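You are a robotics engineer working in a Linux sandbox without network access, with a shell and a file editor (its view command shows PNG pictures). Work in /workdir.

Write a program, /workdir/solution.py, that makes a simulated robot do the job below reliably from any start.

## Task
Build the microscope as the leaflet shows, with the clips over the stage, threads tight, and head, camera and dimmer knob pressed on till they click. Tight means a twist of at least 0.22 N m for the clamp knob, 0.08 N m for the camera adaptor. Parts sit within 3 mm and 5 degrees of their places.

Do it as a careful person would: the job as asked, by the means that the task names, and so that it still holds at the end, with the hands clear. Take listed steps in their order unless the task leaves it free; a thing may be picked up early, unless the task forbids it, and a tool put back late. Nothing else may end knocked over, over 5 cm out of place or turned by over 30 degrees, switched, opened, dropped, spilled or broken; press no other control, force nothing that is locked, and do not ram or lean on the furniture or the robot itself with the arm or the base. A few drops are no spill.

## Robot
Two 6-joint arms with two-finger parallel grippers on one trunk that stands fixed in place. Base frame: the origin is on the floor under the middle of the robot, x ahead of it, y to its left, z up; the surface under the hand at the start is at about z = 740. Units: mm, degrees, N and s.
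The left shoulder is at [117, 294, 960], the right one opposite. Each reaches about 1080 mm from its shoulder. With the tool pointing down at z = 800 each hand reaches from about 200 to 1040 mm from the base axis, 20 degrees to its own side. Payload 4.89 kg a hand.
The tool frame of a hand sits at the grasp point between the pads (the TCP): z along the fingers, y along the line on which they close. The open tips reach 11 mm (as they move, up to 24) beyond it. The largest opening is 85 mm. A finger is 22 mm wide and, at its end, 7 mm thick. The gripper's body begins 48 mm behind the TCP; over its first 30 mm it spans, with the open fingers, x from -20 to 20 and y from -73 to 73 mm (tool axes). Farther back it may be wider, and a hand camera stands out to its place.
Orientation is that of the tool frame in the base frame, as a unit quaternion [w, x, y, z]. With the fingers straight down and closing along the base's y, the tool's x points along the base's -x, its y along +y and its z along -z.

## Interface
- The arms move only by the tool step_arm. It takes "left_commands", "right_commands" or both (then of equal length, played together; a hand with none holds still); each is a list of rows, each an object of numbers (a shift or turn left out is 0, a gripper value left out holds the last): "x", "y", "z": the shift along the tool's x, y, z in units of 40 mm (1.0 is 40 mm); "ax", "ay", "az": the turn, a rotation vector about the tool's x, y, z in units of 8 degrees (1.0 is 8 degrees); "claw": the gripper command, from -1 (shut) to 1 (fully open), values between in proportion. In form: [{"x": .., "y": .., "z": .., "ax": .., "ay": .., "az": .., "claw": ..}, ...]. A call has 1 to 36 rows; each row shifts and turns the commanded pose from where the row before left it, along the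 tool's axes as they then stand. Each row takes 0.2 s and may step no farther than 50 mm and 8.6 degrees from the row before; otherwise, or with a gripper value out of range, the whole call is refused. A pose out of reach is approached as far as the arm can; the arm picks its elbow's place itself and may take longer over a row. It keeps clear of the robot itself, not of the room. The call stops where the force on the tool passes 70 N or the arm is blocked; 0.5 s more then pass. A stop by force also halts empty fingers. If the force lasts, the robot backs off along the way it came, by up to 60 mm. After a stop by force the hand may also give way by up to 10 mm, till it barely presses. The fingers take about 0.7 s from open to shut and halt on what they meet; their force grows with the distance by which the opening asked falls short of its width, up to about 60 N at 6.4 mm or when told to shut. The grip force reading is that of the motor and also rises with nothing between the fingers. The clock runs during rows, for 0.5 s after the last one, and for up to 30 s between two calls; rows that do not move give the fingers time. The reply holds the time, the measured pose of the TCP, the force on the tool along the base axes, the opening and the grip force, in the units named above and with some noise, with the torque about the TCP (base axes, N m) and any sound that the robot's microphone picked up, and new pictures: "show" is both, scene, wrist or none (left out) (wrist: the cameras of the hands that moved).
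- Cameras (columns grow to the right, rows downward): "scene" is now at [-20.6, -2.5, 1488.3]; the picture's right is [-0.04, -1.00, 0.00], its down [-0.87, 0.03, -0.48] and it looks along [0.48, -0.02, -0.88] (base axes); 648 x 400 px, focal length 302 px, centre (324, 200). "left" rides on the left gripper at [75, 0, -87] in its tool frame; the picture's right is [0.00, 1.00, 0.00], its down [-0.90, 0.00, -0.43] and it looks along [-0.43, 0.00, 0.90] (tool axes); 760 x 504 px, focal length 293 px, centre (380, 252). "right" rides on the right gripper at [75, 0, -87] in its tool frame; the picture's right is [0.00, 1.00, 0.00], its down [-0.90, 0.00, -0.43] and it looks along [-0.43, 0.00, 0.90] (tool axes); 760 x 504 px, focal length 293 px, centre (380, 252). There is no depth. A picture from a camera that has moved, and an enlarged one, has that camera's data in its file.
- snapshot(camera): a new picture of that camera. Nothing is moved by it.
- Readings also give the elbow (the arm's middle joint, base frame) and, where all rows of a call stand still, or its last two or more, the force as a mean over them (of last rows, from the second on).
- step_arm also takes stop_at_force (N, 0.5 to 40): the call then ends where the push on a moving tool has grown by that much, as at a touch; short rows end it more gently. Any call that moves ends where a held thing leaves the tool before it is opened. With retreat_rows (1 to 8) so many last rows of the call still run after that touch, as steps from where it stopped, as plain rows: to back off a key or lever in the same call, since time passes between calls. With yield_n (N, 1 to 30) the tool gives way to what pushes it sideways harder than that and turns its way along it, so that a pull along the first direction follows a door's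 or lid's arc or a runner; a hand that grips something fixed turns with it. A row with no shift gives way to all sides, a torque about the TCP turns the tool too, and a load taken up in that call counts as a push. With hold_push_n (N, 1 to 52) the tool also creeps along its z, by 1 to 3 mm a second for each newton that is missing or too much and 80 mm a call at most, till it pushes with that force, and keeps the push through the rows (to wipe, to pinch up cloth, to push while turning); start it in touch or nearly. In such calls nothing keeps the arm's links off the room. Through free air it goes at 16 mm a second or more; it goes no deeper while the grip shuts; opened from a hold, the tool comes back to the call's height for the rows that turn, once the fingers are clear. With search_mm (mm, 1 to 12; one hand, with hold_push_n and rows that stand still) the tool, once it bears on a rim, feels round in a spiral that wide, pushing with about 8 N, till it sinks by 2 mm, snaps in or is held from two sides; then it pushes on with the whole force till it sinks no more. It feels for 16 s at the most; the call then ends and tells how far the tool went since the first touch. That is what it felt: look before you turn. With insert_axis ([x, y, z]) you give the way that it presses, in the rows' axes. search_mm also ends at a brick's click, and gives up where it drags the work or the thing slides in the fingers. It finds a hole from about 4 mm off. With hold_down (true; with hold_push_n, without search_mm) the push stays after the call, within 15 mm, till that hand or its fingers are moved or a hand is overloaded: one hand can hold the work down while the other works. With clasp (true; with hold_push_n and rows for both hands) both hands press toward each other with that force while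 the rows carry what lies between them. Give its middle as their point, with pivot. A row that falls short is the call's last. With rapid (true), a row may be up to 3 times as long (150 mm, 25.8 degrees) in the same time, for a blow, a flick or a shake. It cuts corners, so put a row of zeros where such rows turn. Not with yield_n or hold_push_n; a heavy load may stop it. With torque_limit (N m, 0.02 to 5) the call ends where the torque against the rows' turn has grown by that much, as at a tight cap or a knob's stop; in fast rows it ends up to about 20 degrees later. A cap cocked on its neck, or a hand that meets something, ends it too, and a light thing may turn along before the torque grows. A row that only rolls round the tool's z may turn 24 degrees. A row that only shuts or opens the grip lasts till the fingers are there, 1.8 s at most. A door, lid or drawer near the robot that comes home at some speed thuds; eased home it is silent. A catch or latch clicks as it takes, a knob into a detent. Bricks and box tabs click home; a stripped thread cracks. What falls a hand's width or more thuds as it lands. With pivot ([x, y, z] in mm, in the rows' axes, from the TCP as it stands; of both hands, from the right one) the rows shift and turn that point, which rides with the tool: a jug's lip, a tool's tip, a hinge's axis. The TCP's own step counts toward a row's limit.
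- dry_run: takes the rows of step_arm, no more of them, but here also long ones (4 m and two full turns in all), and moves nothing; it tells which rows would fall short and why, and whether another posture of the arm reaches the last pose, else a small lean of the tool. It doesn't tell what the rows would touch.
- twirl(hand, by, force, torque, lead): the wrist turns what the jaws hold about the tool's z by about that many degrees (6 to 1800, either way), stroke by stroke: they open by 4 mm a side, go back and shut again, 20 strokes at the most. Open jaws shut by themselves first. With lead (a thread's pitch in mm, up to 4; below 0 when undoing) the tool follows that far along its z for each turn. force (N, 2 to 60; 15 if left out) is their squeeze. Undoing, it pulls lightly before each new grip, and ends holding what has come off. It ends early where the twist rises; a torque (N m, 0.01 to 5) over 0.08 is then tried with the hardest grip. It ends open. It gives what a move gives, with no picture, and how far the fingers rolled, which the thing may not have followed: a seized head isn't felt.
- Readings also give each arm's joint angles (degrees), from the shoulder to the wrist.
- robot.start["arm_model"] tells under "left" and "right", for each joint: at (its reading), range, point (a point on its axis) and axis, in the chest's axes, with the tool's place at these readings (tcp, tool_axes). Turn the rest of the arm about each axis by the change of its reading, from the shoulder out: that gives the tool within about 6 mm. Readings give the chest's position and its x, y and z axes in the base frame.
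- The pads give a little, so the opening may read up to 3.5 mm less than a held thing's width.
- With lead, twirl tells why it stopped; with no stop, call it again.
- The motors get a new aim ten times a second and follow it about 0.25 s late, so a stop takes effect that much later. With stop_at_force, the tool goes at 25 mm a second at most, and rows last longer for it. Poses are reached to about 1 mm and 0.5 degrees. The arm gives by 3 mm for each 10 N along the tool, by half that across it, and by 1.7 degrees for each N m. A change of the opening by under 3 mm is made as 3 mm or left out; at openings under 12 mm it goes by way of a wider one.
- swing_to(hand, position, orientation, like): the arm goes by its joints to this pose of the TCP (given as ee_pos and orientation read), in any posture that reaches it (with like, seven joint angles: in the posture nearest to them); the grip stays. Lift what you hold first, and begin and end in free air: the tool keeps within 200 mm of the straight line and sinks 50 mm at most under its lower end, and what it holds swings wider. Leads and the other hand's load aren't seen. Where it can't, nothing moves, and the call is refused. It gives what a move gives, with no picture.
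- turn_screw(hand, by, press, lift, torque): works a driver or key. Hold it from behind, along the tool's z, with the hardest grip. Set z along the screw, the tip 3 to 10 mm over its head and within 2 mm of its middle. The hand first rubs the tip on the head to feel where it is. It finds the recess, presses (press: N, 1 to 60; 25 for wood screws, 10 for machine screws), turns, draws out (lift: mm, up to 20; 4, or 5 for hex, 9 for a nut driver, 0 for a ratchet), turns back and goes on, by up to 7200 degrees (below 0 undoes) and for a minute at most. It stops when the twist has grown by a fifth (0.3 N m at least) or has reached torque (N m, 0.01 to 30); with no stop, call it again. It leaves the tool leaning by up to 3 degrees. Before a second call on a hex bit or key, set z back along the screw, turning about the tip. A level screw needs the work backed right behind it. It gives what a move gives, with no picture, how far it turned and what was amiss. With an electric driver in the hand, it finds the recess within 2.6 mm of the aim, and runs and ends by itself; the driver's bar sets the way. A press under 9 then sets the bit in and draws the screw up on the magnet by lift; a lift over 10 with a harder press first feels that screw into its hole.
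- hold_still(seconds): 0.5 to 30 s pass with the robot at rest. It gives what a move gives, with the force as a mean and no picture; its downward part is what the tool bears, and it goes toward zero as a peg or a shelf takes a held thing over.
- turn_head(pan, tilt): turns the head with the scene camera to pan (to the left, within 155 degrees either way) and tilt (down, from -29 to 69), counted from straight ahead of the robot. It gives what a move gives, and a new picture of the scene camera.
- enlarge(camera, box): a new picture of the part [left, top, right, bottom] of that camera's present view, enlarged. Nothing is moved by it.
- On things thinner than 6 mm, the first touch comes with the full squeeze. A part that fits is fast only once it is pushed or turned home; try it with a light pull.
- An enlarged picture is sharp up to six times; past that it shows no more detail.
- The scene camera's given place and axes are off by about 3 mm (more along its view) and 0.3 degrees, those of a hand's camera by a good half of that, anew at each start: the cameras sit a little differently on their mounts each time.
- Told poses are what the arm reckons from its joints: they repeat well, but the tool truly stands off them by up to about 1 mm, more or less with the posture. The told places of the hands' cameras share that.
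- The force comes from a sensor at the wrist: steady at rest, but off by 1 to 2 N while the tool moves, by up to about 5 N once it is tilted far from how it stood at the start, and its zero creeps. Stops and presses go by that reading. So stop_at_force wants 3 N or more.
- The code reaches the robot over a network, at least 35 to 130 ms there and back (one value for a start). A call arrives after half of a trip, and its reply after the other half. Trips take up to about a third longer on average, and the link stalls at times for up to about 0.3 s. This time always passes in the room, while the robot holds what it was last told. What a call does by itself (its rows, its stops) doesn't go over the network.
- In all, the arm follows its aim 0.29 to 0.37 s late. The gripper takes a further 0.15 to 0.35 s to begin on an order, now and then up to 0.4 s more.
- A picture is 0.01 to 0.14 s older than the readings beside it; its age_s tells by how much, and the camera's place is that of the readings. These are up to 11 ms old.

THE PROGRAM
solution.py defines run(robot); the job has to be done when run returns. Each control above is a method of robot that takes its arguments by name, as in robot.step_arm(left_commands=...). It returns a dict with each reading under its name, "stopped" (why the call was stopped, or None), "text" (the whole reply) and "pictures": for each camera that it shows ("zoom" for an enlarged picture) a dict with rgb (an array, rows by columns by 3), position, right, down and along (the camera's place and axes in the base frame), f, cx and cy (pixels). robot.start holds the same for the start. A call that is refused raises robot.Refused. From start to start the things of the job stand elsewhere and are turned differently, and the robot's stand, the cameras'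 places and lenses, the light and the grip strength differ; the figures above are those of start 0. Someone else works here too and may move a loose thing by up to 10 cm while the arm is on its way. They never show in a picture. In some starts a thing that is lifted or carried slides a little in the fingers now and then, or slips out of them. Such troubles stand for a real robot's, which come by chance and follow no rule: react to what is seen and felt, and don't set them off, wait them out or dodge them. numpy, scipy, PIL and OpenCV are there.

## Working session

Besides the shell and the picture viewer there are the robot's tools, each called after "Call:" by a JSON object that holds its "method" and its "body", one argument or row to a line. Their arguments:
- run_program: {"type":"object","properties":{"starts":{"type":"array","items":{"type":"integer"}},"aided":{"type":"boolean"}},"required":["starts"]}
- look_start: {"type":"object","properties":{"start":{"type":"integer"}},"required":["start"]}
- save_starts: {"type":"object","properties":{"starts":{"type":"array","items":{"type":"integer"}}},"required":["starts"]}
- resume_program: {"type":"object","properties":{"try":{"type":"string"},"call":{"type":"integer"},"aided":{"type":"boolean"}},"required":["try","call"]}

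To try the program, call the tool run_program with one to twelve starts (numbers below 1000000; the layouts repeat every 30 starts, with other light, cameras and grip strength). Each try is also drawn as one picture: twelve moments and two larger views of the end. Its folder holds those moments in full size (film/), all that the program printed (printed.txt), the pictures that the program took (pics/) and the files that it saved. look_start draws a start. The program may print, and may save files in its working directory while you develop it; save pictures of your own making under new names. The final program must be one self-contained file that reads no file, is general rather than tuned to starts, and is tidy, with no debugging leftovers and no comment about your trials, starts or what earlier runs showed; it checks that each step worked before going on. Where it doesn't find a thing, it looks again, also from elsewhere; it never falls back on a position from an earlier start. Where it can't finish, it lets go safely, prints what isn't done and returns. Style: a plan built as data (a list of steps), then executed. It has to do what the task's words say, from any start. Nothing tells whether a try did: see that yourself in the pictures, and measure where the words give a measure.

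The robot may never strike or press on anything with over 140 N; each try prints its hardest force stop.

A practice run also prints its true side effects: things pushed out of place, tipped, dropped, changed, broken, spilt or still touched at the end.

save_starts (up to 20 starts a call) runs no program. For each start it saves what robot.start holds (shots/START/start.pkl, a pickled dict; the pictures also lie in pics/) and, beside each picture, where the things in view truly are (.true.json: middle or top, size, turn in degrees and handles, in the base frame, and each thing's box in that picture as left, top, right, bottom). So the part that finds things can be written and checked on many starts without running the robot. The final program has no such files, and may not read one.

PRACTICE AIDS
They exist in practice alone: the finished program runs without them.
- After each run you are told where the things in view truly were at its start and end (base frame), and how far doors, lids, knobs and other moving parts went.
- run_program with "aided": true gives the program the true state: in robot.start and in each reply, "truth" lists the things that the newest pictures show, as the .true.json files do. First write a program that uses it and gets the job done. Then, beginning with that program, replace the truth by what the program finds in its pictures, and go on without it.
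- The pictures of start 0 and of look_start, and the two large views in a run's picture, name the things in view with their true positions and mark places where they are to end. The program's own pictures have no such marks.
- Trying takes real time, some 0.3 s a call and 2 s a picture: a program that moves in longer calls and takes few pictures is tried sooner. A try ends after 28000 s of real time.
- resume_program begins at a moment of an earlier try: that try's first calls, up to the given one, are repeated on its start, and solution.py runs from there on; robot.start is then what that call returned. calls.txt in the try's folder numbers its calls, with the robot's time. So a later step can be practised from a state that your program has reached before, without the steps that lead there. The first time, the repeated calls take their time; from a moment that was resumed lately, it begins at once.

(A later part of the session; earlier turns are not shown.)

```bash
cd /workdir; wc -l src/*.py; ls runs | tail -20; cat dev/build.py; cat tmp/cfg.json
```

```text
   113 src/a_geo.py
   339 src/b_shape.py
   102 src/c_kit.py
   141 src/d_arm.py
   207 src/e_view.py
   482 src/f_find.py
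   296 src/g_motion.py
   299 src/h_bench.py
   203 src/i_grasp.py
    53 src/j_plan.py
    86 src/k_job.py
   411 src/l_job.py
  2732 total
014_start1
014_start2
014_start4
014_start5
014_start6
014_start7
014_start8
014_start9
015_start1
015_start2
015_start4
015_start5
015_start6
015_start7
016_start10
016_start11
016_start12
016_start7
016_start8
016_start9
import glob,sys
s=''.join(open(f).read() for f in sorted(glob.glob('/workdir/src/*.py')))
for f in sys.argv[1:]: s+='\n\n'+open(f).read()
open('/workdir/solution.py','w').write(s);compile(s,'solution.py','exec');print(s.count('\n'),'lines')
{"bail":3400,"troubles":16}
```

```bash
cd /workdir; cat src/h_bench.py
```

```text
# ---------------------------------------------------------------------------
# Keeping track of what lies on the bench
# ---------------------------------------------------------------------------

TABLE_TOP = 740.0
FAINT = 0.15        # a fit with less support than this is chance
ON_THE_MAT = {"table": shift(115), "leaflet": shift(79, 90, 10), "wall": shift(-100, 670)}
FITTINGS = ("clip rack", "tube rack", "eyepiece rack", "scrap tray")


def upright(T):
    return pose(turn(Z, heading(T[:3, 0]))[:3, :3], T[:3, 3])


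def level(shifts, turns):
    """The slack of something that stays level and at its height."""
    return slack((shifts, shifts, 0.01), (0.01, 0.01, turns))


def either_way(body):
    """Its pose, and the pose half a turn round that has the same outline from above."""
    return body.T, turned(body.T, turn(Z, 180), body.middle)


def righted(body):
    """A part that is the same upside down is taken to be the right way up."""
    if body.shape.flips and body.T[2, 2] < 0:
        body.T = turned(body.T, turn(body.T[:3, 0], 180), body.middle)
    return body


class Bench(Rig):
    """The robot's picture of the bench: furniture, loose parts and the parts that are built in."""

    def __init__(self, robot):
        super().__init__(robot)
        self.furniture, self.loose, self.built = [], [], {}
        self.mishaps = []       # arms and tool poses at which something went wrong

    @property
    def bodies(self):
        return [*self.furniture, *self.built.values(), *self.loose]

    @property
    def base(self):
        return self.built["base"]

    @property
    def middle(self):
        return self.furniture[0].T[:3, 3] - 50 * X

    def others(self, part):
        return [body for body in self.bodies if body is not part]

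    def tops(self):
        return [*self.furniture, self.base]

    def clear_the_view(self):
        for arm in self.arms:
            arm.park()

    def _furnish(self, mat):
        self.furniture = [Body(KIT["mat"], mat), *(Body(KIT[name], mat @ T) for name, T in ON_THE_MAT.items())]

    def _mat_in(self, view):
        """The pose of the blue patch that has the size of the mat, if there is one."""
        evidence = Evidence(view, TABLE_TOP)
        blue = cv2.morphologyEx(evidence.mat.astype(np.uint8), cv2.MORPH_OPEN, np.ones((2, 2)))
        labels = cv2.connectedComponents(cv2.dilate(blue, np.ones((5, 5))))[1] * blue
        for label in np.argsort(-np.bincount(labels[labels > 0], minlength=1))[:3]:
            rays = evidence.rays(np.flatnonzero(labels == label))
            points = view.eye + rays * ((TABLE_TOP + 10 - view.eye[2]) / rays[:, 2:])
            centre, size, yaw = cv2.minAreaRect(points[:, :2].astype(np.float32))
            if np.allclose(sorted(size), (550, 630), rtol=0.12):
                return shift(*centre, TABLE_TOP) @ turn(Z, wrap(yaw, 90))
        return None

    def find_base(self):
        for arm in self.arms:
            arm.slide(moved(arm.aim, max(0.0, 1150 - arm.aim[2, 3]) * Z), 200)
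        self.clear_the_view()
        for x, y in ((450, 0), (600, 0), (450, 250), (450, -250)):
            view = self.face(np.array([x, y, TABLE_TOP]))
            mat = self._mat_in(view)
            if mat is None:
                continue
            self._furnish(mat)
            views = [view, self.picture(self.head, np.eye(4), self.middle, 480)]
            search, shape = Search(views, self.furniture), KIT["base"]
            fits = [fit_edges(shape, T, views[1:], (), 8, slack((20, 20, 0.5), (0.1, 0.1, 10)))
                    for guess in search.guesses(shape, self.middle, 200)[:3] if guess.merit > Search.FAIR
                    for T in either_way(guess.body)]
            if fits:
                fit = max(fits, key=lambda fit: fit.support * search.rate(Body(shape, fit.T)).score)
                self.built["base"] = Body(shape, fit.T)
                return
        raise Trouble("the microscope's base is not to be seen")

    def find_microscope(self):
        """Move all that is built to where the head's camera shows it now."""
        self.clear_the_view()
        near, built = self.base.middle, list(self.built.values())
        views = [self.face(near), self.picture(self.head, np.eye(4), near + 60 * Z, 480)]
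        search = Search(views, self.furniture)
        motions = [np.eye(4)] + [
            upright(T) @ inverse(shift(z=T[2, 3] - self.base.T[2, 3]) @ self.base.T) for _ in range(2)
            for guess in search.guesses(self.base.shape, near, 150)[:3] for T in either_way(guess.body)]
        fits = [fit_motion([Body(body.shape, motion @ body.T) for body in built], views[1:], (), 10.0, level(20, 10),
                           apply(motion, near), most=150) for motion in motions]
        fit, motion = max(zip(fits, motions), key=lambda pair: pair[0].support)
        self.note("microscope", [round(f.support, 2) for f in fits], apply(fit.T @ motion, near) - near)
        if fit.support > 1.3 * fits[0].support:
            for body in built:
                body.T = upright(fit.T @ motion @ body.T)

    def viewpoints(self, arm, point, distance, wishes):
        """Tool poses that look at a point, nearest to the wished (yaw, lean) first, with what each costs."""
        choices = [(yaw + more_yaw, lean + more_lean, distance + farther,
                    abs(more_yaw) / 25 + abs(more_lean) / 12 + farther / 30)
                   for yaw, lean in wishes for more_yaw in (0, -25, 25) for more_lean in (0, -12, 12)
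                   for farther in (0, 40, 90)]
        poses = np.array([arm.facing(point, *choice[:3]) for choice in choices])
        return poses, np.array([choice[3] for choice in choices])

    def go_to_best(self, arm, poses, costs):
        """Go to the cheapest of the poses that is clear; False if there is none."""
        poses = poses[np.argsort(costs, kind="stable")[:120]]
        return any(arm.follow(arm.route(T, margins=(18,))) for T in poses[arm.room(poses) > 20][:5])

    def go_look(self, arm, poses, costs, point, span):
        return arm.look(point, span) if self.go_to_best(arm, poses, costs) else None

    def calibrate(self):
        """Find how each hand's camera sits, from close pictures of the base from all sides."""
        seen, self.loose = [], [Body(KIT["unseen parts"], self.furniture[1].T)]
        deck = apply(self.base.T, (-15, 0, DECK))
        for arm in self.arms:
            arm.other.park()
            arm.camera.mount = np.eye(4)
            wishes = [(yaw * arm.sign, lean) for yaw, lean in
                      ((-170, 20), (-90, 35), (-90, -20), (0, -20), (20, 15), (90, 30))]
            views = [self.go_look(arm, *self.viewpoints(arm, deck, 190, [wish]), deck, 170) for wish in wishes]
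            base = Body(self.base.shape, self.base.T)
            if fit_mounts([base], [view for view in views if view], [], 8.0) < 0.3:
                raise Trouble(f"the {arm.side} hand's camera doesn't show the base as expected")
            seen.append(base.T)
        if gap(*seen)[0] > 6:
            raise Trouble("the hands' cameras don't agree on where the base stands")
        self.base.T = upright(between(*seen, [0.5])[0])

    def survey(self):
        """Pictures of the whole bench: from the head, and from both hands from several sides."""
        self.clear_the_view()
        self.face(self.middle)
        views = [self.picture(self.head, np.eye(4), self.middle + (x, y, 0), 360)
                 for x in (-130, 130) for y in (-240, 240)]
        for arm in self.arms:
            stops = [(-30, 110, -90), (-10, 320, -90), (-130, 300, 0), (-120, 100, 0), (-20, 330, 90), (-20, 120, 90)]
            for x, y, yaw in stops + [(150, 230, 90), (140, 280, -45)] * (arm.side == "right"):
                point = self.middle + (x, y * arm.sign, 20)
                views.append(self.go_look(arm, *self.viewpoints(arm, point, 310, [(yaw * arm.sign, 0)]), point, 330))
            arm.park()
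        return [view for view in views if view]

    def _settle_furniture(self, views):
        """With the base known, find how the head's camera sits and where the mat's edges are."""
        tiles = [view for view in views if view.camera is self.head]
        fit_mounts([], tiles, [], 6.0, fixed=[self.base])
        mat = self.furniture[0]
        mat = moved(mat.T, (self.base.T[2, 3] - 10 - mat.T[2, 3]) * Z)
        self._furnish(fit_edges(KIT["mat"], mat, views, [self.base, self.furniture[2]], 12, level(20, 3)).T)

    def _find_fittings(self, views):
        """Racks and tray stay where they are; the head hides the rack that it stands on."""
        large = [KIT[name] for name in (*FITTINGS, "head", "focus arm", "ring light", "zoom body", "stage plate")]
        for guess in Search(views, self.tops()).find(large, self.tops(), self.middle, 450):
            if guess.body.shape.name in FITTINGS and guess.merit > Search.FAIR:
                self.furniture.append(guess.body)
            elif guess.body.shape.name == "head" and guess.body.T[2, 2] > 0.98:
                yaw = turn(Z, heading(guess.body.T[:3, 0]))
                self.furniture.append(Body(KIT["head rack"], moved(yaw, (*guess.body.T[:2, 3], self.base.T[2, 3]))))

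    def take_stock(self, names, views=()):
        """Find the named parts, wherever they lie; those that don't show are left out."""
        self.loose = [Body(KIT["unseen parts"], self.furniture[1].T)]
        views = [*views, *self.survey()]
        if len(self.furniture) == 1 + len(ON_THE_MAT):
            self._settle_furniture(views)
            self._find_fittings(views)
        search, fixed, sure = Search(views, self.tops()), [*self.furniture, *self.built.values()], []
        for attempt, within in enumerate((450, 550, 650)):
            missing = without([KIT[name] for name in names], [body.shape for body in sure])
            guesses = search.find(missing, fixed + sure, self.middle, within)
            self.loose = sure + [righted(guess.body) for guess in guesses]
            sure += [guess.body for guess in guesses if guess.merit > Search.FAIR + 0.05]
            if len(sure) == len(names) or attempt == 2 or attempt == 1 and len(self.loose) == len(names):
                return
            search.assume(fixed + sure)
            for spot in search.spots(self.middle, within, len(names) - len(sure) + 2 * attempt):
                search.add(self.look_round(spot, 2, 230, 240))

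    def nearest_arm(self, point):
        return self.arms[0] if point[1] > 0 else self.arms[1]

    def look_round(self, point, count, distance, span, arm=None, eyes=(), part=None):
        """Close pictures of a point from sides that differ from one another and from the given eyes."""
        arm = arm or self.nearest_arm(point)
        arm.other.park()
        poses = np.array([arm.facing(point, yaw, lean, distance + farther) for yaw in range(0, 360, 30)
                          for lean in (-20, 5, 30) for farther in (0, 50)])
        q = arm.joints(poses)
        sights = (poses @ arm.camera.seat)[:, :3, 3] - point
        lines = point + np.linspace(0.12, 1, 12)[:, None] * sights[:, None]
        blocked = clearance(lines, 8.0, self.others(part), 1.0) < 0
        views, eyes = [], list(eyes)
        for _ in range(count):
            alike = sum(np.maximum(45 - np.degrees(np.arccos((unit(sights) @ unit(eye - point)).clip(-1, 1))), 0)
                        for eye in eyes)
            costs = (np.abs(q - arm.joints(arm.aim[None])).max(1) / 60 + np.linalg.norm(sights, axis=1) / 50
                     + 4 * blocked + alike / 6)
            view = self.go_look(arm, poses, costs, point, span)
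            if view is not None:
                views.append(view)
                eyes.append(view.eye)
        return views

    def watch(self, worker, marks, stops):
        """Put the other hand where it sees the marks from the side, clear of a hand that will go to the stops."""
        arm, point = worker.other, marks.mean(0)
        poses = np.array([arm.facing(point, yaw, lean, distance, 0.45) for yaw in range(0, 360, 15)
                          for lean in (15, 30, 45) for distance in (240, 310, 400)])
        poses = poses[arm.elbow_room(poses, [body for T in stops for body in worker.bodies(T)]) > 15]
        if len(poses):
            eyes = (poses @ arm.camera.seat)[:, :3, 3]
            lines = marks[:, None] + np.geomspace(5, 220, 24)[:, None] * unit(eyes[:, None] - marks)[:, :, None]
            hidden = clearance(lines.reshape(-1, 24, 3), 1.0, self.bodies + worker.bodies(), 1.0) < 0
            alike = unit(eyes - point) @ unit((worker.tool @ worker.camera.seat)[:3, 3] - point)
            costs = (10 * hidden.reshape(len(poses), -1).mean(1) + 5 * alike ** 2 + 2 * unit(eyes - point)[:, 2] ** 2
                     + np.linalg.norm(eyes - point, axis=1) / 120
                     + np.abs(arm.joints(poses) - arm.joints(arm.aim[None])).max(1) / 150)
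            if self.go_to_best(arm, poses, costs):
                return
        arm.park()

    def track(self, views, screens, point, within, reach, prior):
        """Move the microscope, as far as it is built, to where the views show it."""
        fit = fit_motion(list(self.built.values()), views, screens, reach, prior, point, within)
        self.note("track", fit.support, fit.count, apply(fit.T, point) - point, rotvec(fit.T)[2])
        if fit.support > FAINT:
            for body in self.built.values():
                body.T = upright(fit.T @ body.T)
        return fit

    def line_up(self, view, screens, point):
        """Shift a view so that it shows the microscope round a point where that is known to be."""
        fit = fit_motion(list(self.built.values()), [view], screens, 3.0, slack(1.2, 0.1), point, 70)
        self.note("line up", fit.support, fit.count, apply(fit.T, point) - point)
        if fit.support > FAINT:
            view.told = inverse(fit.T) @ view.told
        return view

    def seek(self, part):
        """Look for a part near where it was; False if it doesn't show there."""
        near = np.append(part.middle[:2], TABLE_TOP + 20)
        self.loose = [*without(self.loose, [part]), Body(KIT["unseen parts"], self.furniture[1].T)]
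        try:
            views = self.look_round(near, 4, 290, 320, part=self.loose[-1])
        finally:
            self.loose[-1] = part
        guesses = Search(views, self.tops()).find([part.shape], self.others(part), near, 150)
        if guesses:
            part.T = righted(guesses[0].body).T
        return bool(guesses)

    def recognise(self, part, views):
        """Put a loose part where close pictures show it; False if they don't show it about there."""
        search = Search(views, self.tops())
        search.assume(self.others(part))
        guesses = [search.polish(part)]
        for _ in range(1 if guesses[0].merit > Search.SURE else 3):
            guesses += search.guesses(part.shape, part.middle, 25)
        top = max(guess.score for guess in guesses)
        rivals = []
        for guess in sorted(guesses, key=lambda guess: -guess.score):
            if guess.score > (0.7 if guess.merit > Search.FAIR else 0.5) * top and guess.merit > Search.POOR and not any(
                    np.all(np.less(part.shape.apart(righted(guess.body).T, other.T), (3, 12))) for other in rivals):
                rivals.append(righted(guess.body))
        if not rivals:
            return False
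        screens = [body for body in self.others(part) if body.near(part, 60)]
        fits = [fit_edges(part.shape, body.T, views, screens, 3.0) for body in rivals[:6]]
        rated = [search.rate(Body(part.shape, fit.T)) for fit in fits]
        fit, guess = max(zip(fits, rated), key=lambda pair: pair[0].support * pair[1].score * (3.5 + pair[0].T[2, 2]))
        if guess.merit < 0.12 or fit.support < 0.18:
            return False
        part.T = fit.T
        return True
```

```bash
cd /workdir; cat src/l_job.py
```

```text
# ---------------------------------------------------------------------------
# Doing the steps
# ---------------------------------------------------------------------------

SEATED = 2.3        # a part that is no higher than this above its seat sits in it,
ASKEW = 3.0         # unless it leans by more than this
PITCH = 1.25
CLICK = "snap"      # what the microphone calls it


def span_for(shape):
    return float(np.clip(2.2 * shape.radius + 50, 100, 200))


def on_the_table(part):
    """Where to look first for a part that has fallen."""
    return moved(part.T, (TABLE_TOP + 20 - part.middle[2]) * Z)


class Job(Scheme):
    def __init__(self, robot):
        super().__init__(robot)
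        self.todo = list(PLAN)
        self.part = self.move = None        # the part at hand, and how it is being moved
        self.fast = False                   # it has been pressed home, or its thread is tight
        self.presses = 0
        self.doubts = []

    def note(self, *words, **things):
        pass

    # -- Looking

    def screens_for(self, part):
        return [body for body in self.others(part) if body.shape.spacing <= 3 and body.near(part, 60)]

    def restock(self, views=()):
        self.take_stock([step.shape.name for step in self.todo], views)

    def inspect(self, step):
        """Choose a loose part for the step, and find out just how it lies."""
        views = []
        for attempt in range(6):
            parts = [part for part in self.loose if part.shape is step.shape]
            if self.part not in parts:
                self.part = min(parts, key=lambda part: np.linalg.norm(part.middle - self.mouth(step)), default=None)
            if self.part is not None:
                part, views = self.part, []
                for _ in range(2):
                    views += self.look_round(part.middle, 2, 150 + part.shape.radius, span_for(part.shape) + 50,
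                                             eyes=[view.eye for view in views], part=part)
                    seen = self.recognise(part, views)
                    self.note("inspect", seen, views=views, bodies=[part])
                    if seen:
                        return
            if self.part is None or attempt % 2 or not self.seek(self.part):
                self.restock(views)
        raise Trouble(f"no {step.shape.name} is to be seen")

    def sight(self, arm, part, point):
        """Close pictures of a part at the microscope, which is first put where the arm's camera shows it."""
        views, span = [], span_for(part.shape) + 10
        for looker in [looker for looker in (arm, arm.other) if not looker.parked and looker.faces(point)]:
            close = looker.look(point, span + 10 * len(views))
            if views:
                views.append(self.line_up(close, [part], point))
                continue
            wide = looker.look((point + self.base.middle) / 2, 330)
            fit = self.track([wide], [part], self.base.middle, math.inf, 10.0, level(5, 2))
            if fit.support < FAINT and fit.count > 30:
                raise Displaced("the microscope is no longer where it was")
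            self.track([close], [part], point, 50, 4.0, level(1.2, 0.5))
            views.append(close)
        return views

    def see_load(self, arm, views):
        """Find how the part lies between the fingers; it may have slid."""
        held, tool = arm.held, arm.tool
        shape, screens = held.shape, self.screens_for(held)
        pinch = apply(tool, (0, 0, tip_reach(arm.opening) - 5))
        down = -unit(Z - tool[2, 1] * tool[:3, 1])
        slides = np.array([moved(turned(held.T, turn(tool[:3, 1], tip), pinch), sunk * down + aside * np.cross(down, tool[:3, 1]))
                           for tip in range(-24, 25, 6) for aside in range(-4, 5, 2) for sunk in range(-6, 19, 2)])
        search = Search(views, self.tops())
        search.assume(self.bodies)
        slides = [*slides[np.argsort(-search.marks(shape, slides)[0])[:5]],
                  *(moved(held.T, sunk * down) for sunk in range(0, 21, 4))]
        hold = self.move.hold
        spin = 3.0 if hold.across == ALL_ROUND else 0.7
        shifts = np.array((0.4, 0.03, 1.2) if hold.soft else (1.0, 0.7, 1.2))     # squashed, it shows no true outline
        kept = fit_edges(shape, held.T, views, screens, 3.0, slack(shifts, (0.5, 0.8, spin), tool))
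        fits = [fit_edges(shape, T, views, screens, 3.0, slack(1.7 * shifts, (0.7, 3.0, spin), tool)) for T in slides]
        slid = max(fits, key=lambda fit: fit.support)
        fit = slid if slid.support > (1.2 if len(views) > 1 else 1.6) * kept.support else kept
        self.note("load", [round(f.support, 2) for f in (kept, *fits)], fit.count, apply(fit.T, shape.middle) - held.middle, tool[:3, :3].T @ rotvec(fit.T @ inverse(held.T)), views=views, bodies=[Body(shape, fit.T), *screens], prior=held)
        if fit.support < (0.1 if hold.soft else 0.13) and fit.count > 60:
            raise Trouble(f"the {shape.name} doesn't show between the fingers")
        arm.load.T = inverse(tool) @ fit.T

    def at_seat(self, step):
        """Whether the part at hand was last seen or left at its seat."""
        return self.part is not None and np.linalg.norm((apply(self.part.T, (step.axis, 0, 0)) - self.mouth(step))[:2]) < 25

    def see_at_seat(self, step):
        """How high above its seat pictures show the part at hand; None if it isn't there."""
        if not self.at_seat(step) or self.move is None:
            return None
        arm, part, shape, joint = self.move.arm, self.part, step.shape, (step.axis, 0, 0)
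        for attempt in range(3):
            spin = turn(Z, heading(part.T[:3, 0]) - heading(self.seat(step)[:3, 0]))
            if attempt and not self.look_round(apply(self.seat(step), shape.middle), 1, 170 + shape.radius, 300, arm,
                                               [(arm.tool @ arm.camera.seat)[:3, 3]], part):
                break
            views = self.sight(arm, part, apply(self.seat(step) @ spin, shape.middle))
            if not views:
                continue
            seat = self.seat(step)
            seat = seat @ spin if step.swivels else min(shape.copies(seat), key=lambda T: gap(T, part.T)[1])
            screens, pivot = self.screens_for(part), apply(seat, joint)
            fits = [fit_edges(shape, shift(z=height) @ seat, views, screens, 3.0,
                              slack((0.5, 0.5, 1.5), (0.7, 0.7, 5.0 if step.swivels else 1.5)), pivot=pivot)
                    for height in np.linspace(0, step.depth, 2 + min(int(step.depth / 5), 6))]
            fit = max(fits, key=lambda fit: fit.support * (1.15 if fit is fits[0] else 1.0))
            leaning = max((fit_edges(shape, turned(fit.T, turn(axis, 4), pivot), views, screens, 3.0,
                                     slack((0.7, 0.7, 1.5), (2.0, 2.0, 1.5)), pivot=pivot) for axis in (X, Y, -X, -Y)),
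                          key=lambda fit: fit.support)
            self.note("check", [round(f.support, 2) for f in fits], fit.count, apply(fit.T, joint) - pivot, rotvec(fit.T @ inverse(seat)), "lean", leaning.support, angle(leaning.T[:3, 2], Z), views=views, bodies=[Body(shape, fit.T), *screens])
            if leaning.support > max(1.2 * fit.support, 0.3) and fit.count > 40 and angle(leaning.T[:3, 2], Z) > ASKEW:
                part.T = leaning.T
            elif fit.support > 0.22 and fit.count > 40:
                yaw = turn(Z, heading(fit.T[:3, 0]) - heading(seat[:3, 0]))
                part.T = shift(z=apply(fit.T, joint)[2] - pivot[2]) @ turned(seat, yaw, pivot)
            else:
                continue
            search = Search(views, self.tops())
            search.assume(self.others(part))
            height = apply(part.T, joint)[2] - pivot[2]
            self.note("colours", search.rate(part).merit, height)
            if height > -SEATED and search.rate(part).merit > Search.BELIED:
                return height
        part.T = on_the_table(part)
        return None

    # -- Handling

    def take(self, move):
        arm, part, shape = move.arm, self.part, self.part.shape
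        self.move = move
        self.note("move", move=move)
        arm.other.park()
        arm.travel(part.T @ move.grasp @ shift(z=-BACK), move.opening)
        view = arm.look(part.middle, span_for(shape))
        fit = fit_edges(shape, part.T, [view], self.screens_for(part), 2.5, slack(0.6, 0.7))
        self.note("hover", fit.support, fit.T[:3, 3] - part.T[:3, 3], gap(fit.T, part.T)[1], views=[view], bodies=[Body(shape, fit.T)])
        if fit.support < (0.12 if self.mishaps else 0.17) and fit.count > 40:
            raise Trouble(f"the {shape.name} is no longer where it was")
        part.T = fit.T
        grasp = part.T @ move.grasp
        arm.ease(grasp @ shift(z=-28), 50)
        arm.ease(grasp, stop_at_force=8)
        if gap(arm.tool, grasp)[0] > 2.5:
            raise Hindered(f"the fingers met something on their way to the {shape.name}")
        width = arm.grip(move.hold.closed)
        self.note("grip", width, move.hold.width, arm.read("gripper_force"), arm.read("force"))
        if not move.hold.fits(width):
            arm.grip(move.opening)
            raise Trouble(f"the fingers did not close on the {shape.name} as expected")
        self.loose.remove(part)
        arm.load = Body(shape, inverse(arm.tool) @ part.T)
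        arm.load.T[1, 3] -= apply(arm.load.T @ move.hold.at, (0, 0, (move.hold.low + move.hold.high) / 2))[1]

    def draw_out(self, by):
        """Lift the held part in its seat, unless it resists."""
        arm = self.move.arm
        if arm.slide(moved(arm.aim, by * Z), 25, stop_at_force=8)["stopped"]:
            arm.slide(arm.tool, 25)
            self.let_go()
            raise Trouble(f"the {self.part.shape.name} sticks where it is")

    def let_go(self):
        """Open the fingers a little and draw back; the part counts as loose again."""
        arm = self.move.arm
        self.part.T, arm.load = arm.held.T, None
        self.loose.append(self.part)
        arm.grip(self.move.hold.opened(NARROW))
        arm.slide(arm.aim @ shift(z=-BACK), 60)

    def put_down(self, goal):
        arm = self.move.arm
        arm.travel(shift(z=HOVER) @ goal @ inverse(arm.load.T))
        if not arm.ease(shift(z=8) @ goal @ inverse(arm.load.T), 20, stop_at_force=4)["stopped"]:
            arm.ease(shift(z=-1.5) @ goal @ inverse(arm.load.T), 10, stop_at_force=4)
        self.let_go()

    def insert(self, step, spin):
        """Bring the held part down into its seat, as far as a light push takes it; False if it stays out."""
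        arm = self.move.arm

        def tool_at(height):
            return shift(z=height) @ self.seat(step) @ spin @ inverse(arm.load.T)

        def height():
            return float(apply(arm.held.T, (step.axis, 0, 0))[2] - self.seat(step)[2, 3])

        arm.travel(tool_at(step.depth + HOVER))
        held, mouth = arm.held, self.mouth(step)
        stops = [tool_at(0) @ turn(Z, yaw) for yaw in range(0, 360, 60 if step.torque else 360)]
        marks = np.concatenate([held.skin[::len(held.shape.skin) // 16], np.tile(mouth + 3 * Z, (6, 1))])
        self.watch(arm, marks, [*stops, tool_at(0) @ shift(z=-BACK - 30)])
        views = self.sight(arm, held, (mouth + held.middle) / 2)
        if views:
            self.see_load(arm, views)
        if not arm.ease(tool_at(step.depth + 6), 25, stop_at_force=5)["stopped"]:
            arm.ease(tool_at(max(step.depth - 18, -1)), 10, stop_at_force=5)
        self.note("touch", height(), step.depth, arm.read("force"))
        entered = max(step.depth - SEATED, step.depth / 2)
        enough = entered if step.clicks or step.torque else min(entered, SEATED)
        for width in (0, 3, 6) if height() < entered else (3, 6):
            if width:
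                arm.play([], wait=3, hold_push_n=10, search_mm=width, insert_axis=[float(v) for v in -arm.tool[2, :3]])
                self.note("searched", height(), arm.read("force"))
            if height() < entered and not step.torque:
                arm.slide(moved(arm.aim, -(height() + 8) * Z), 25 if height() > 20 else 10, stop_at_force=14)
                self.note("down", height(), arm.read("force"))
            if height() < enough:
                return True
        arm.slide(moved(arm.aim, (step.depth + HOVER - height()) * Z), 30)
        return False

    def screw(self, step):
        """Turn the held part till the twist at the wrist is half as much again as its thread needs."""
        arm = self.move.arm
        for _ in range(3):
            reply = self.call("twirl", hand=arm.side, by=1260, force=25, torque=1.5 * step.torque, lead=PITCH)
            arm.aim = arm.tool
            self.note("twirl", arm.held.T[2, 3] - self.seat(step)[2, 3], arm.read("moment"))
            self.fast = "rose to the torque" in reply["text"]
            if self.fast or "hold nothing" in reply["text"]:
                break

    def press(self, step):
        """Press the part home with the finger tips: a soft one lightly on its rim, others till they click."""
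        opening, force, speeds, beyond = (0, 40, (8, 16, 25), 20) if step.clicks else (24, 5, (5,), self.presses - 0.4)
        arm, top = self.move.arm, apply(self.seat(step), (0, 0, step.press))
        above = frame(-Z, (self.move.goal @ self.move.grasp)[:3, 1], top + (step.depth + 4 + tip_reach(opening)) * Z)
        arm.travel(moved(above, 25 * Z))
        arm.grip(opening)
        self.presses += 1
        for speed in speeds:
            arm.ease(above, 40)
            arm.ease(moved(above, -(step.depth + 4 + beyond) * Z), speed, stop_at_force=force)
            self.note("pressed", arm.tool[2, 3] - tip_reach(opening) - top[2], self.sounds, arm.read("force"))
            if CLICK in self.sounds:
                break
        arm.slide(moved(above, 15 * Z), 50)
        arm.grip(WIDEST)

    def take_at_seat(self, step):
        move = Planner(self, self.part, [self.part.T], step.shape.copies(self.seat(step)), 2.0, min(step.slant, 15)).best()
        if move is None:
            raise Trouble(f"there is no room to turn the {step.name}")
        self.take(move)

    def tighten(self, step, height):
        """Take a threaded part anew and screw it on; if it has bound too high, it is first turned back."""
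        self.take_at_seat(step)
        if self.fast and height > SEATED:
            self.call("twirl", hand=self.move.arm.side, by=-360 * max(step.depth - height, 1) / PITCH, force=25, lead=-PITCH)
        self.screw(step)
        self.let_go()

    def swivel(self, step):
        """Turn a part in its hole till it points as it should."""
        self.take_at_seat(step)
        self.draw_out(2.5)
        arm, seat = self.move.arm, self.seat(step)
        by = wrap(heading(seat[:3, 0]) - heading(arm.held.T[:3, 0]))
        arcs = [np.array([turned(arm.aim, turn(Z, yaw), seat[:3, 3]) for yaw in np.linspace(0, way, 2 + int(abs(way) / 6))])
                for way in (by, by - math.copysign(360, by))]
        arm.play(min(arcs, key=lambda arc: np.abs(np.diff(arm.joints(arc), axis=0)).sum())[1:])
        arm.slide(moved(arm.aim, -8 * Z), 10, stop_at_force=8)
        self.let_go()

    def bring(self, step, height=None):
        """Take the part at hand (from so high in its seat) and put it in, or else down where it can be taken better."""
        move, seat = self.plan_move(step, self.part), self.seat(step)
        self.take(move)
        if height is None:
            move.arm.slide(moved(move.arm.aim, 30 * Z), 40)
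        else:
            self.draw_out(step.depth + HOVER - height)
        self.fast, self.presses, self.sounds = False, 0, ""
        if gap(move.goal, seat)[0] > 1:
            self.put_down(move.goal)
            return
        if not any(self.insert(step, inverse(seat) @ move.goal) for _ in range(2)):
            raise Trouble(f"the {step.name} would not go in")
        if step.torque:
            self.screw(step)
        self.let_go()

    # -- Working through the plan

    def advance(self, step):
        """Look how far the step has got, and do what comes next; True if nothing is left to do."""
        height = self.see_at_seat(step)
        if height is None:
            self.inspect(step)
            self.bring(step)
            return False
        self.fast |= step.clicks and CLICK in self.sounds
        entered = height < step.depth - SEATED
        sits = height < SEATED and angle(self.part.T[:3, 2], Z) < ASKEW
        if entered and step.press and self.presses < 3 and not (sits and (self.fast or not step.clicks)):
            self.press(step)
        elif entered and step.torque and not (sits and self.fast):
            self.tighten(step, height)
        elif not sits:
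            self.bring(step, height)
        elif step.swivels and step.shape.apart(self.part.T, self.seat(step))[1] > 2.5:
            self.swivel(step)
        else:
            return True
        return False

    def recover(self, step, troubles):
        """Get the hands empty and clear after the last of the troubles, and avoid the same move from now on."""
        trouble, move = troubles[-1], self.move
        self.note("TROUBLE", trouble)
        if move is not None:
            self.mishaps += [(move.arm, T @ move.grasp) for T in (move.start, move.goal)]
        for arm in self.arms:
            if arm.load is not None and isinstance(trouble, Dropped):
                self.let_go()
                self.part.T = on_the_table(self.part)
            elif arm.load is None and arm.room(arm.aim[None])[0] < 15:
                arm.slide(arm.aim @ shift(z=-BACK), 50)
        if isinstance(trouble, Displaced):
            self.find_microscope()
        if move is not None and move.arm.load is not None:
            self.put_down(move.start)
        if isinstance(trouble, Hindered) and sum(isinstance(t, Hindered) for t in troubles) % 2 == 0 and not self.at_seat(step):
            self.restock()

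    def do(self, step):
        self.part, self.move, self.mishaps = None, None, []
        self.fast, self.presses, self.sounds = False, 0, ""
        troubles, handled = [], 0
        for _ in range(16):
            try:
                if len(troubles) > handled:
                    handled = len(troubles)
                    self.recover(step, troubles)
                if self.advance(step):
                    break
            except Exception as trouble:
                troubles.append(trouble)
        else:
            raise Trouble(troubles[-1] if troubles else f"the {step.name} doesn't come to sit as it should")
        if step.clicks and not self.fast:
            self.doubts.append(f"the {step.name} was pressed hard and looks home, but no click was heard")
        self.part.T[2, 3] = self.seat(step)[2, 3]
        self.loose.remove(self.part)
        self.built[step.name] = self.part

    def prepare(self):
        for attempt in range(3):
            try:
                self.find_base()
                self.calibrate()
                self.restock()
                return
            except Trouble:
                if attempt == 2:
                    raise

    def work(self):
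        while self.todo:
            self.do(self.todo[0])
            self.todo.pop(0)

    def withdraw(self):
        """Leave nothing in the hands, and the hands clear of the bench."""
        for arm in self.arms:
            with suppress(Trouble):
                if arm.load is not None:
                    self.put_down(self.move.start)
            with suppress(Trouble):
                if arm.load is not None:
                    arm.slide(moved(arm.aim, (TABLE_TOP - arm.held.bounds[0][2]) * Z), 25, stop_at_force=4)
                    self.let_go()
        for arm in self.arms:
            with suppress(Trouble):
                arm.park()


def run(robot):
    job = Job(robot)
    try:
        job.prepare()
        job.work()
    except Exception as trouble:
        job.note("TROUBLE", trouble)
        print(f"Stopped: {trouble}. Not done: {', '.join(step.name for step in job.todo)}.")
    else:
        print("The microscope is built.")
    job.withdraw()
    for doubt in job.doubts:
        print(f"Not certain: {doubt}.")
```

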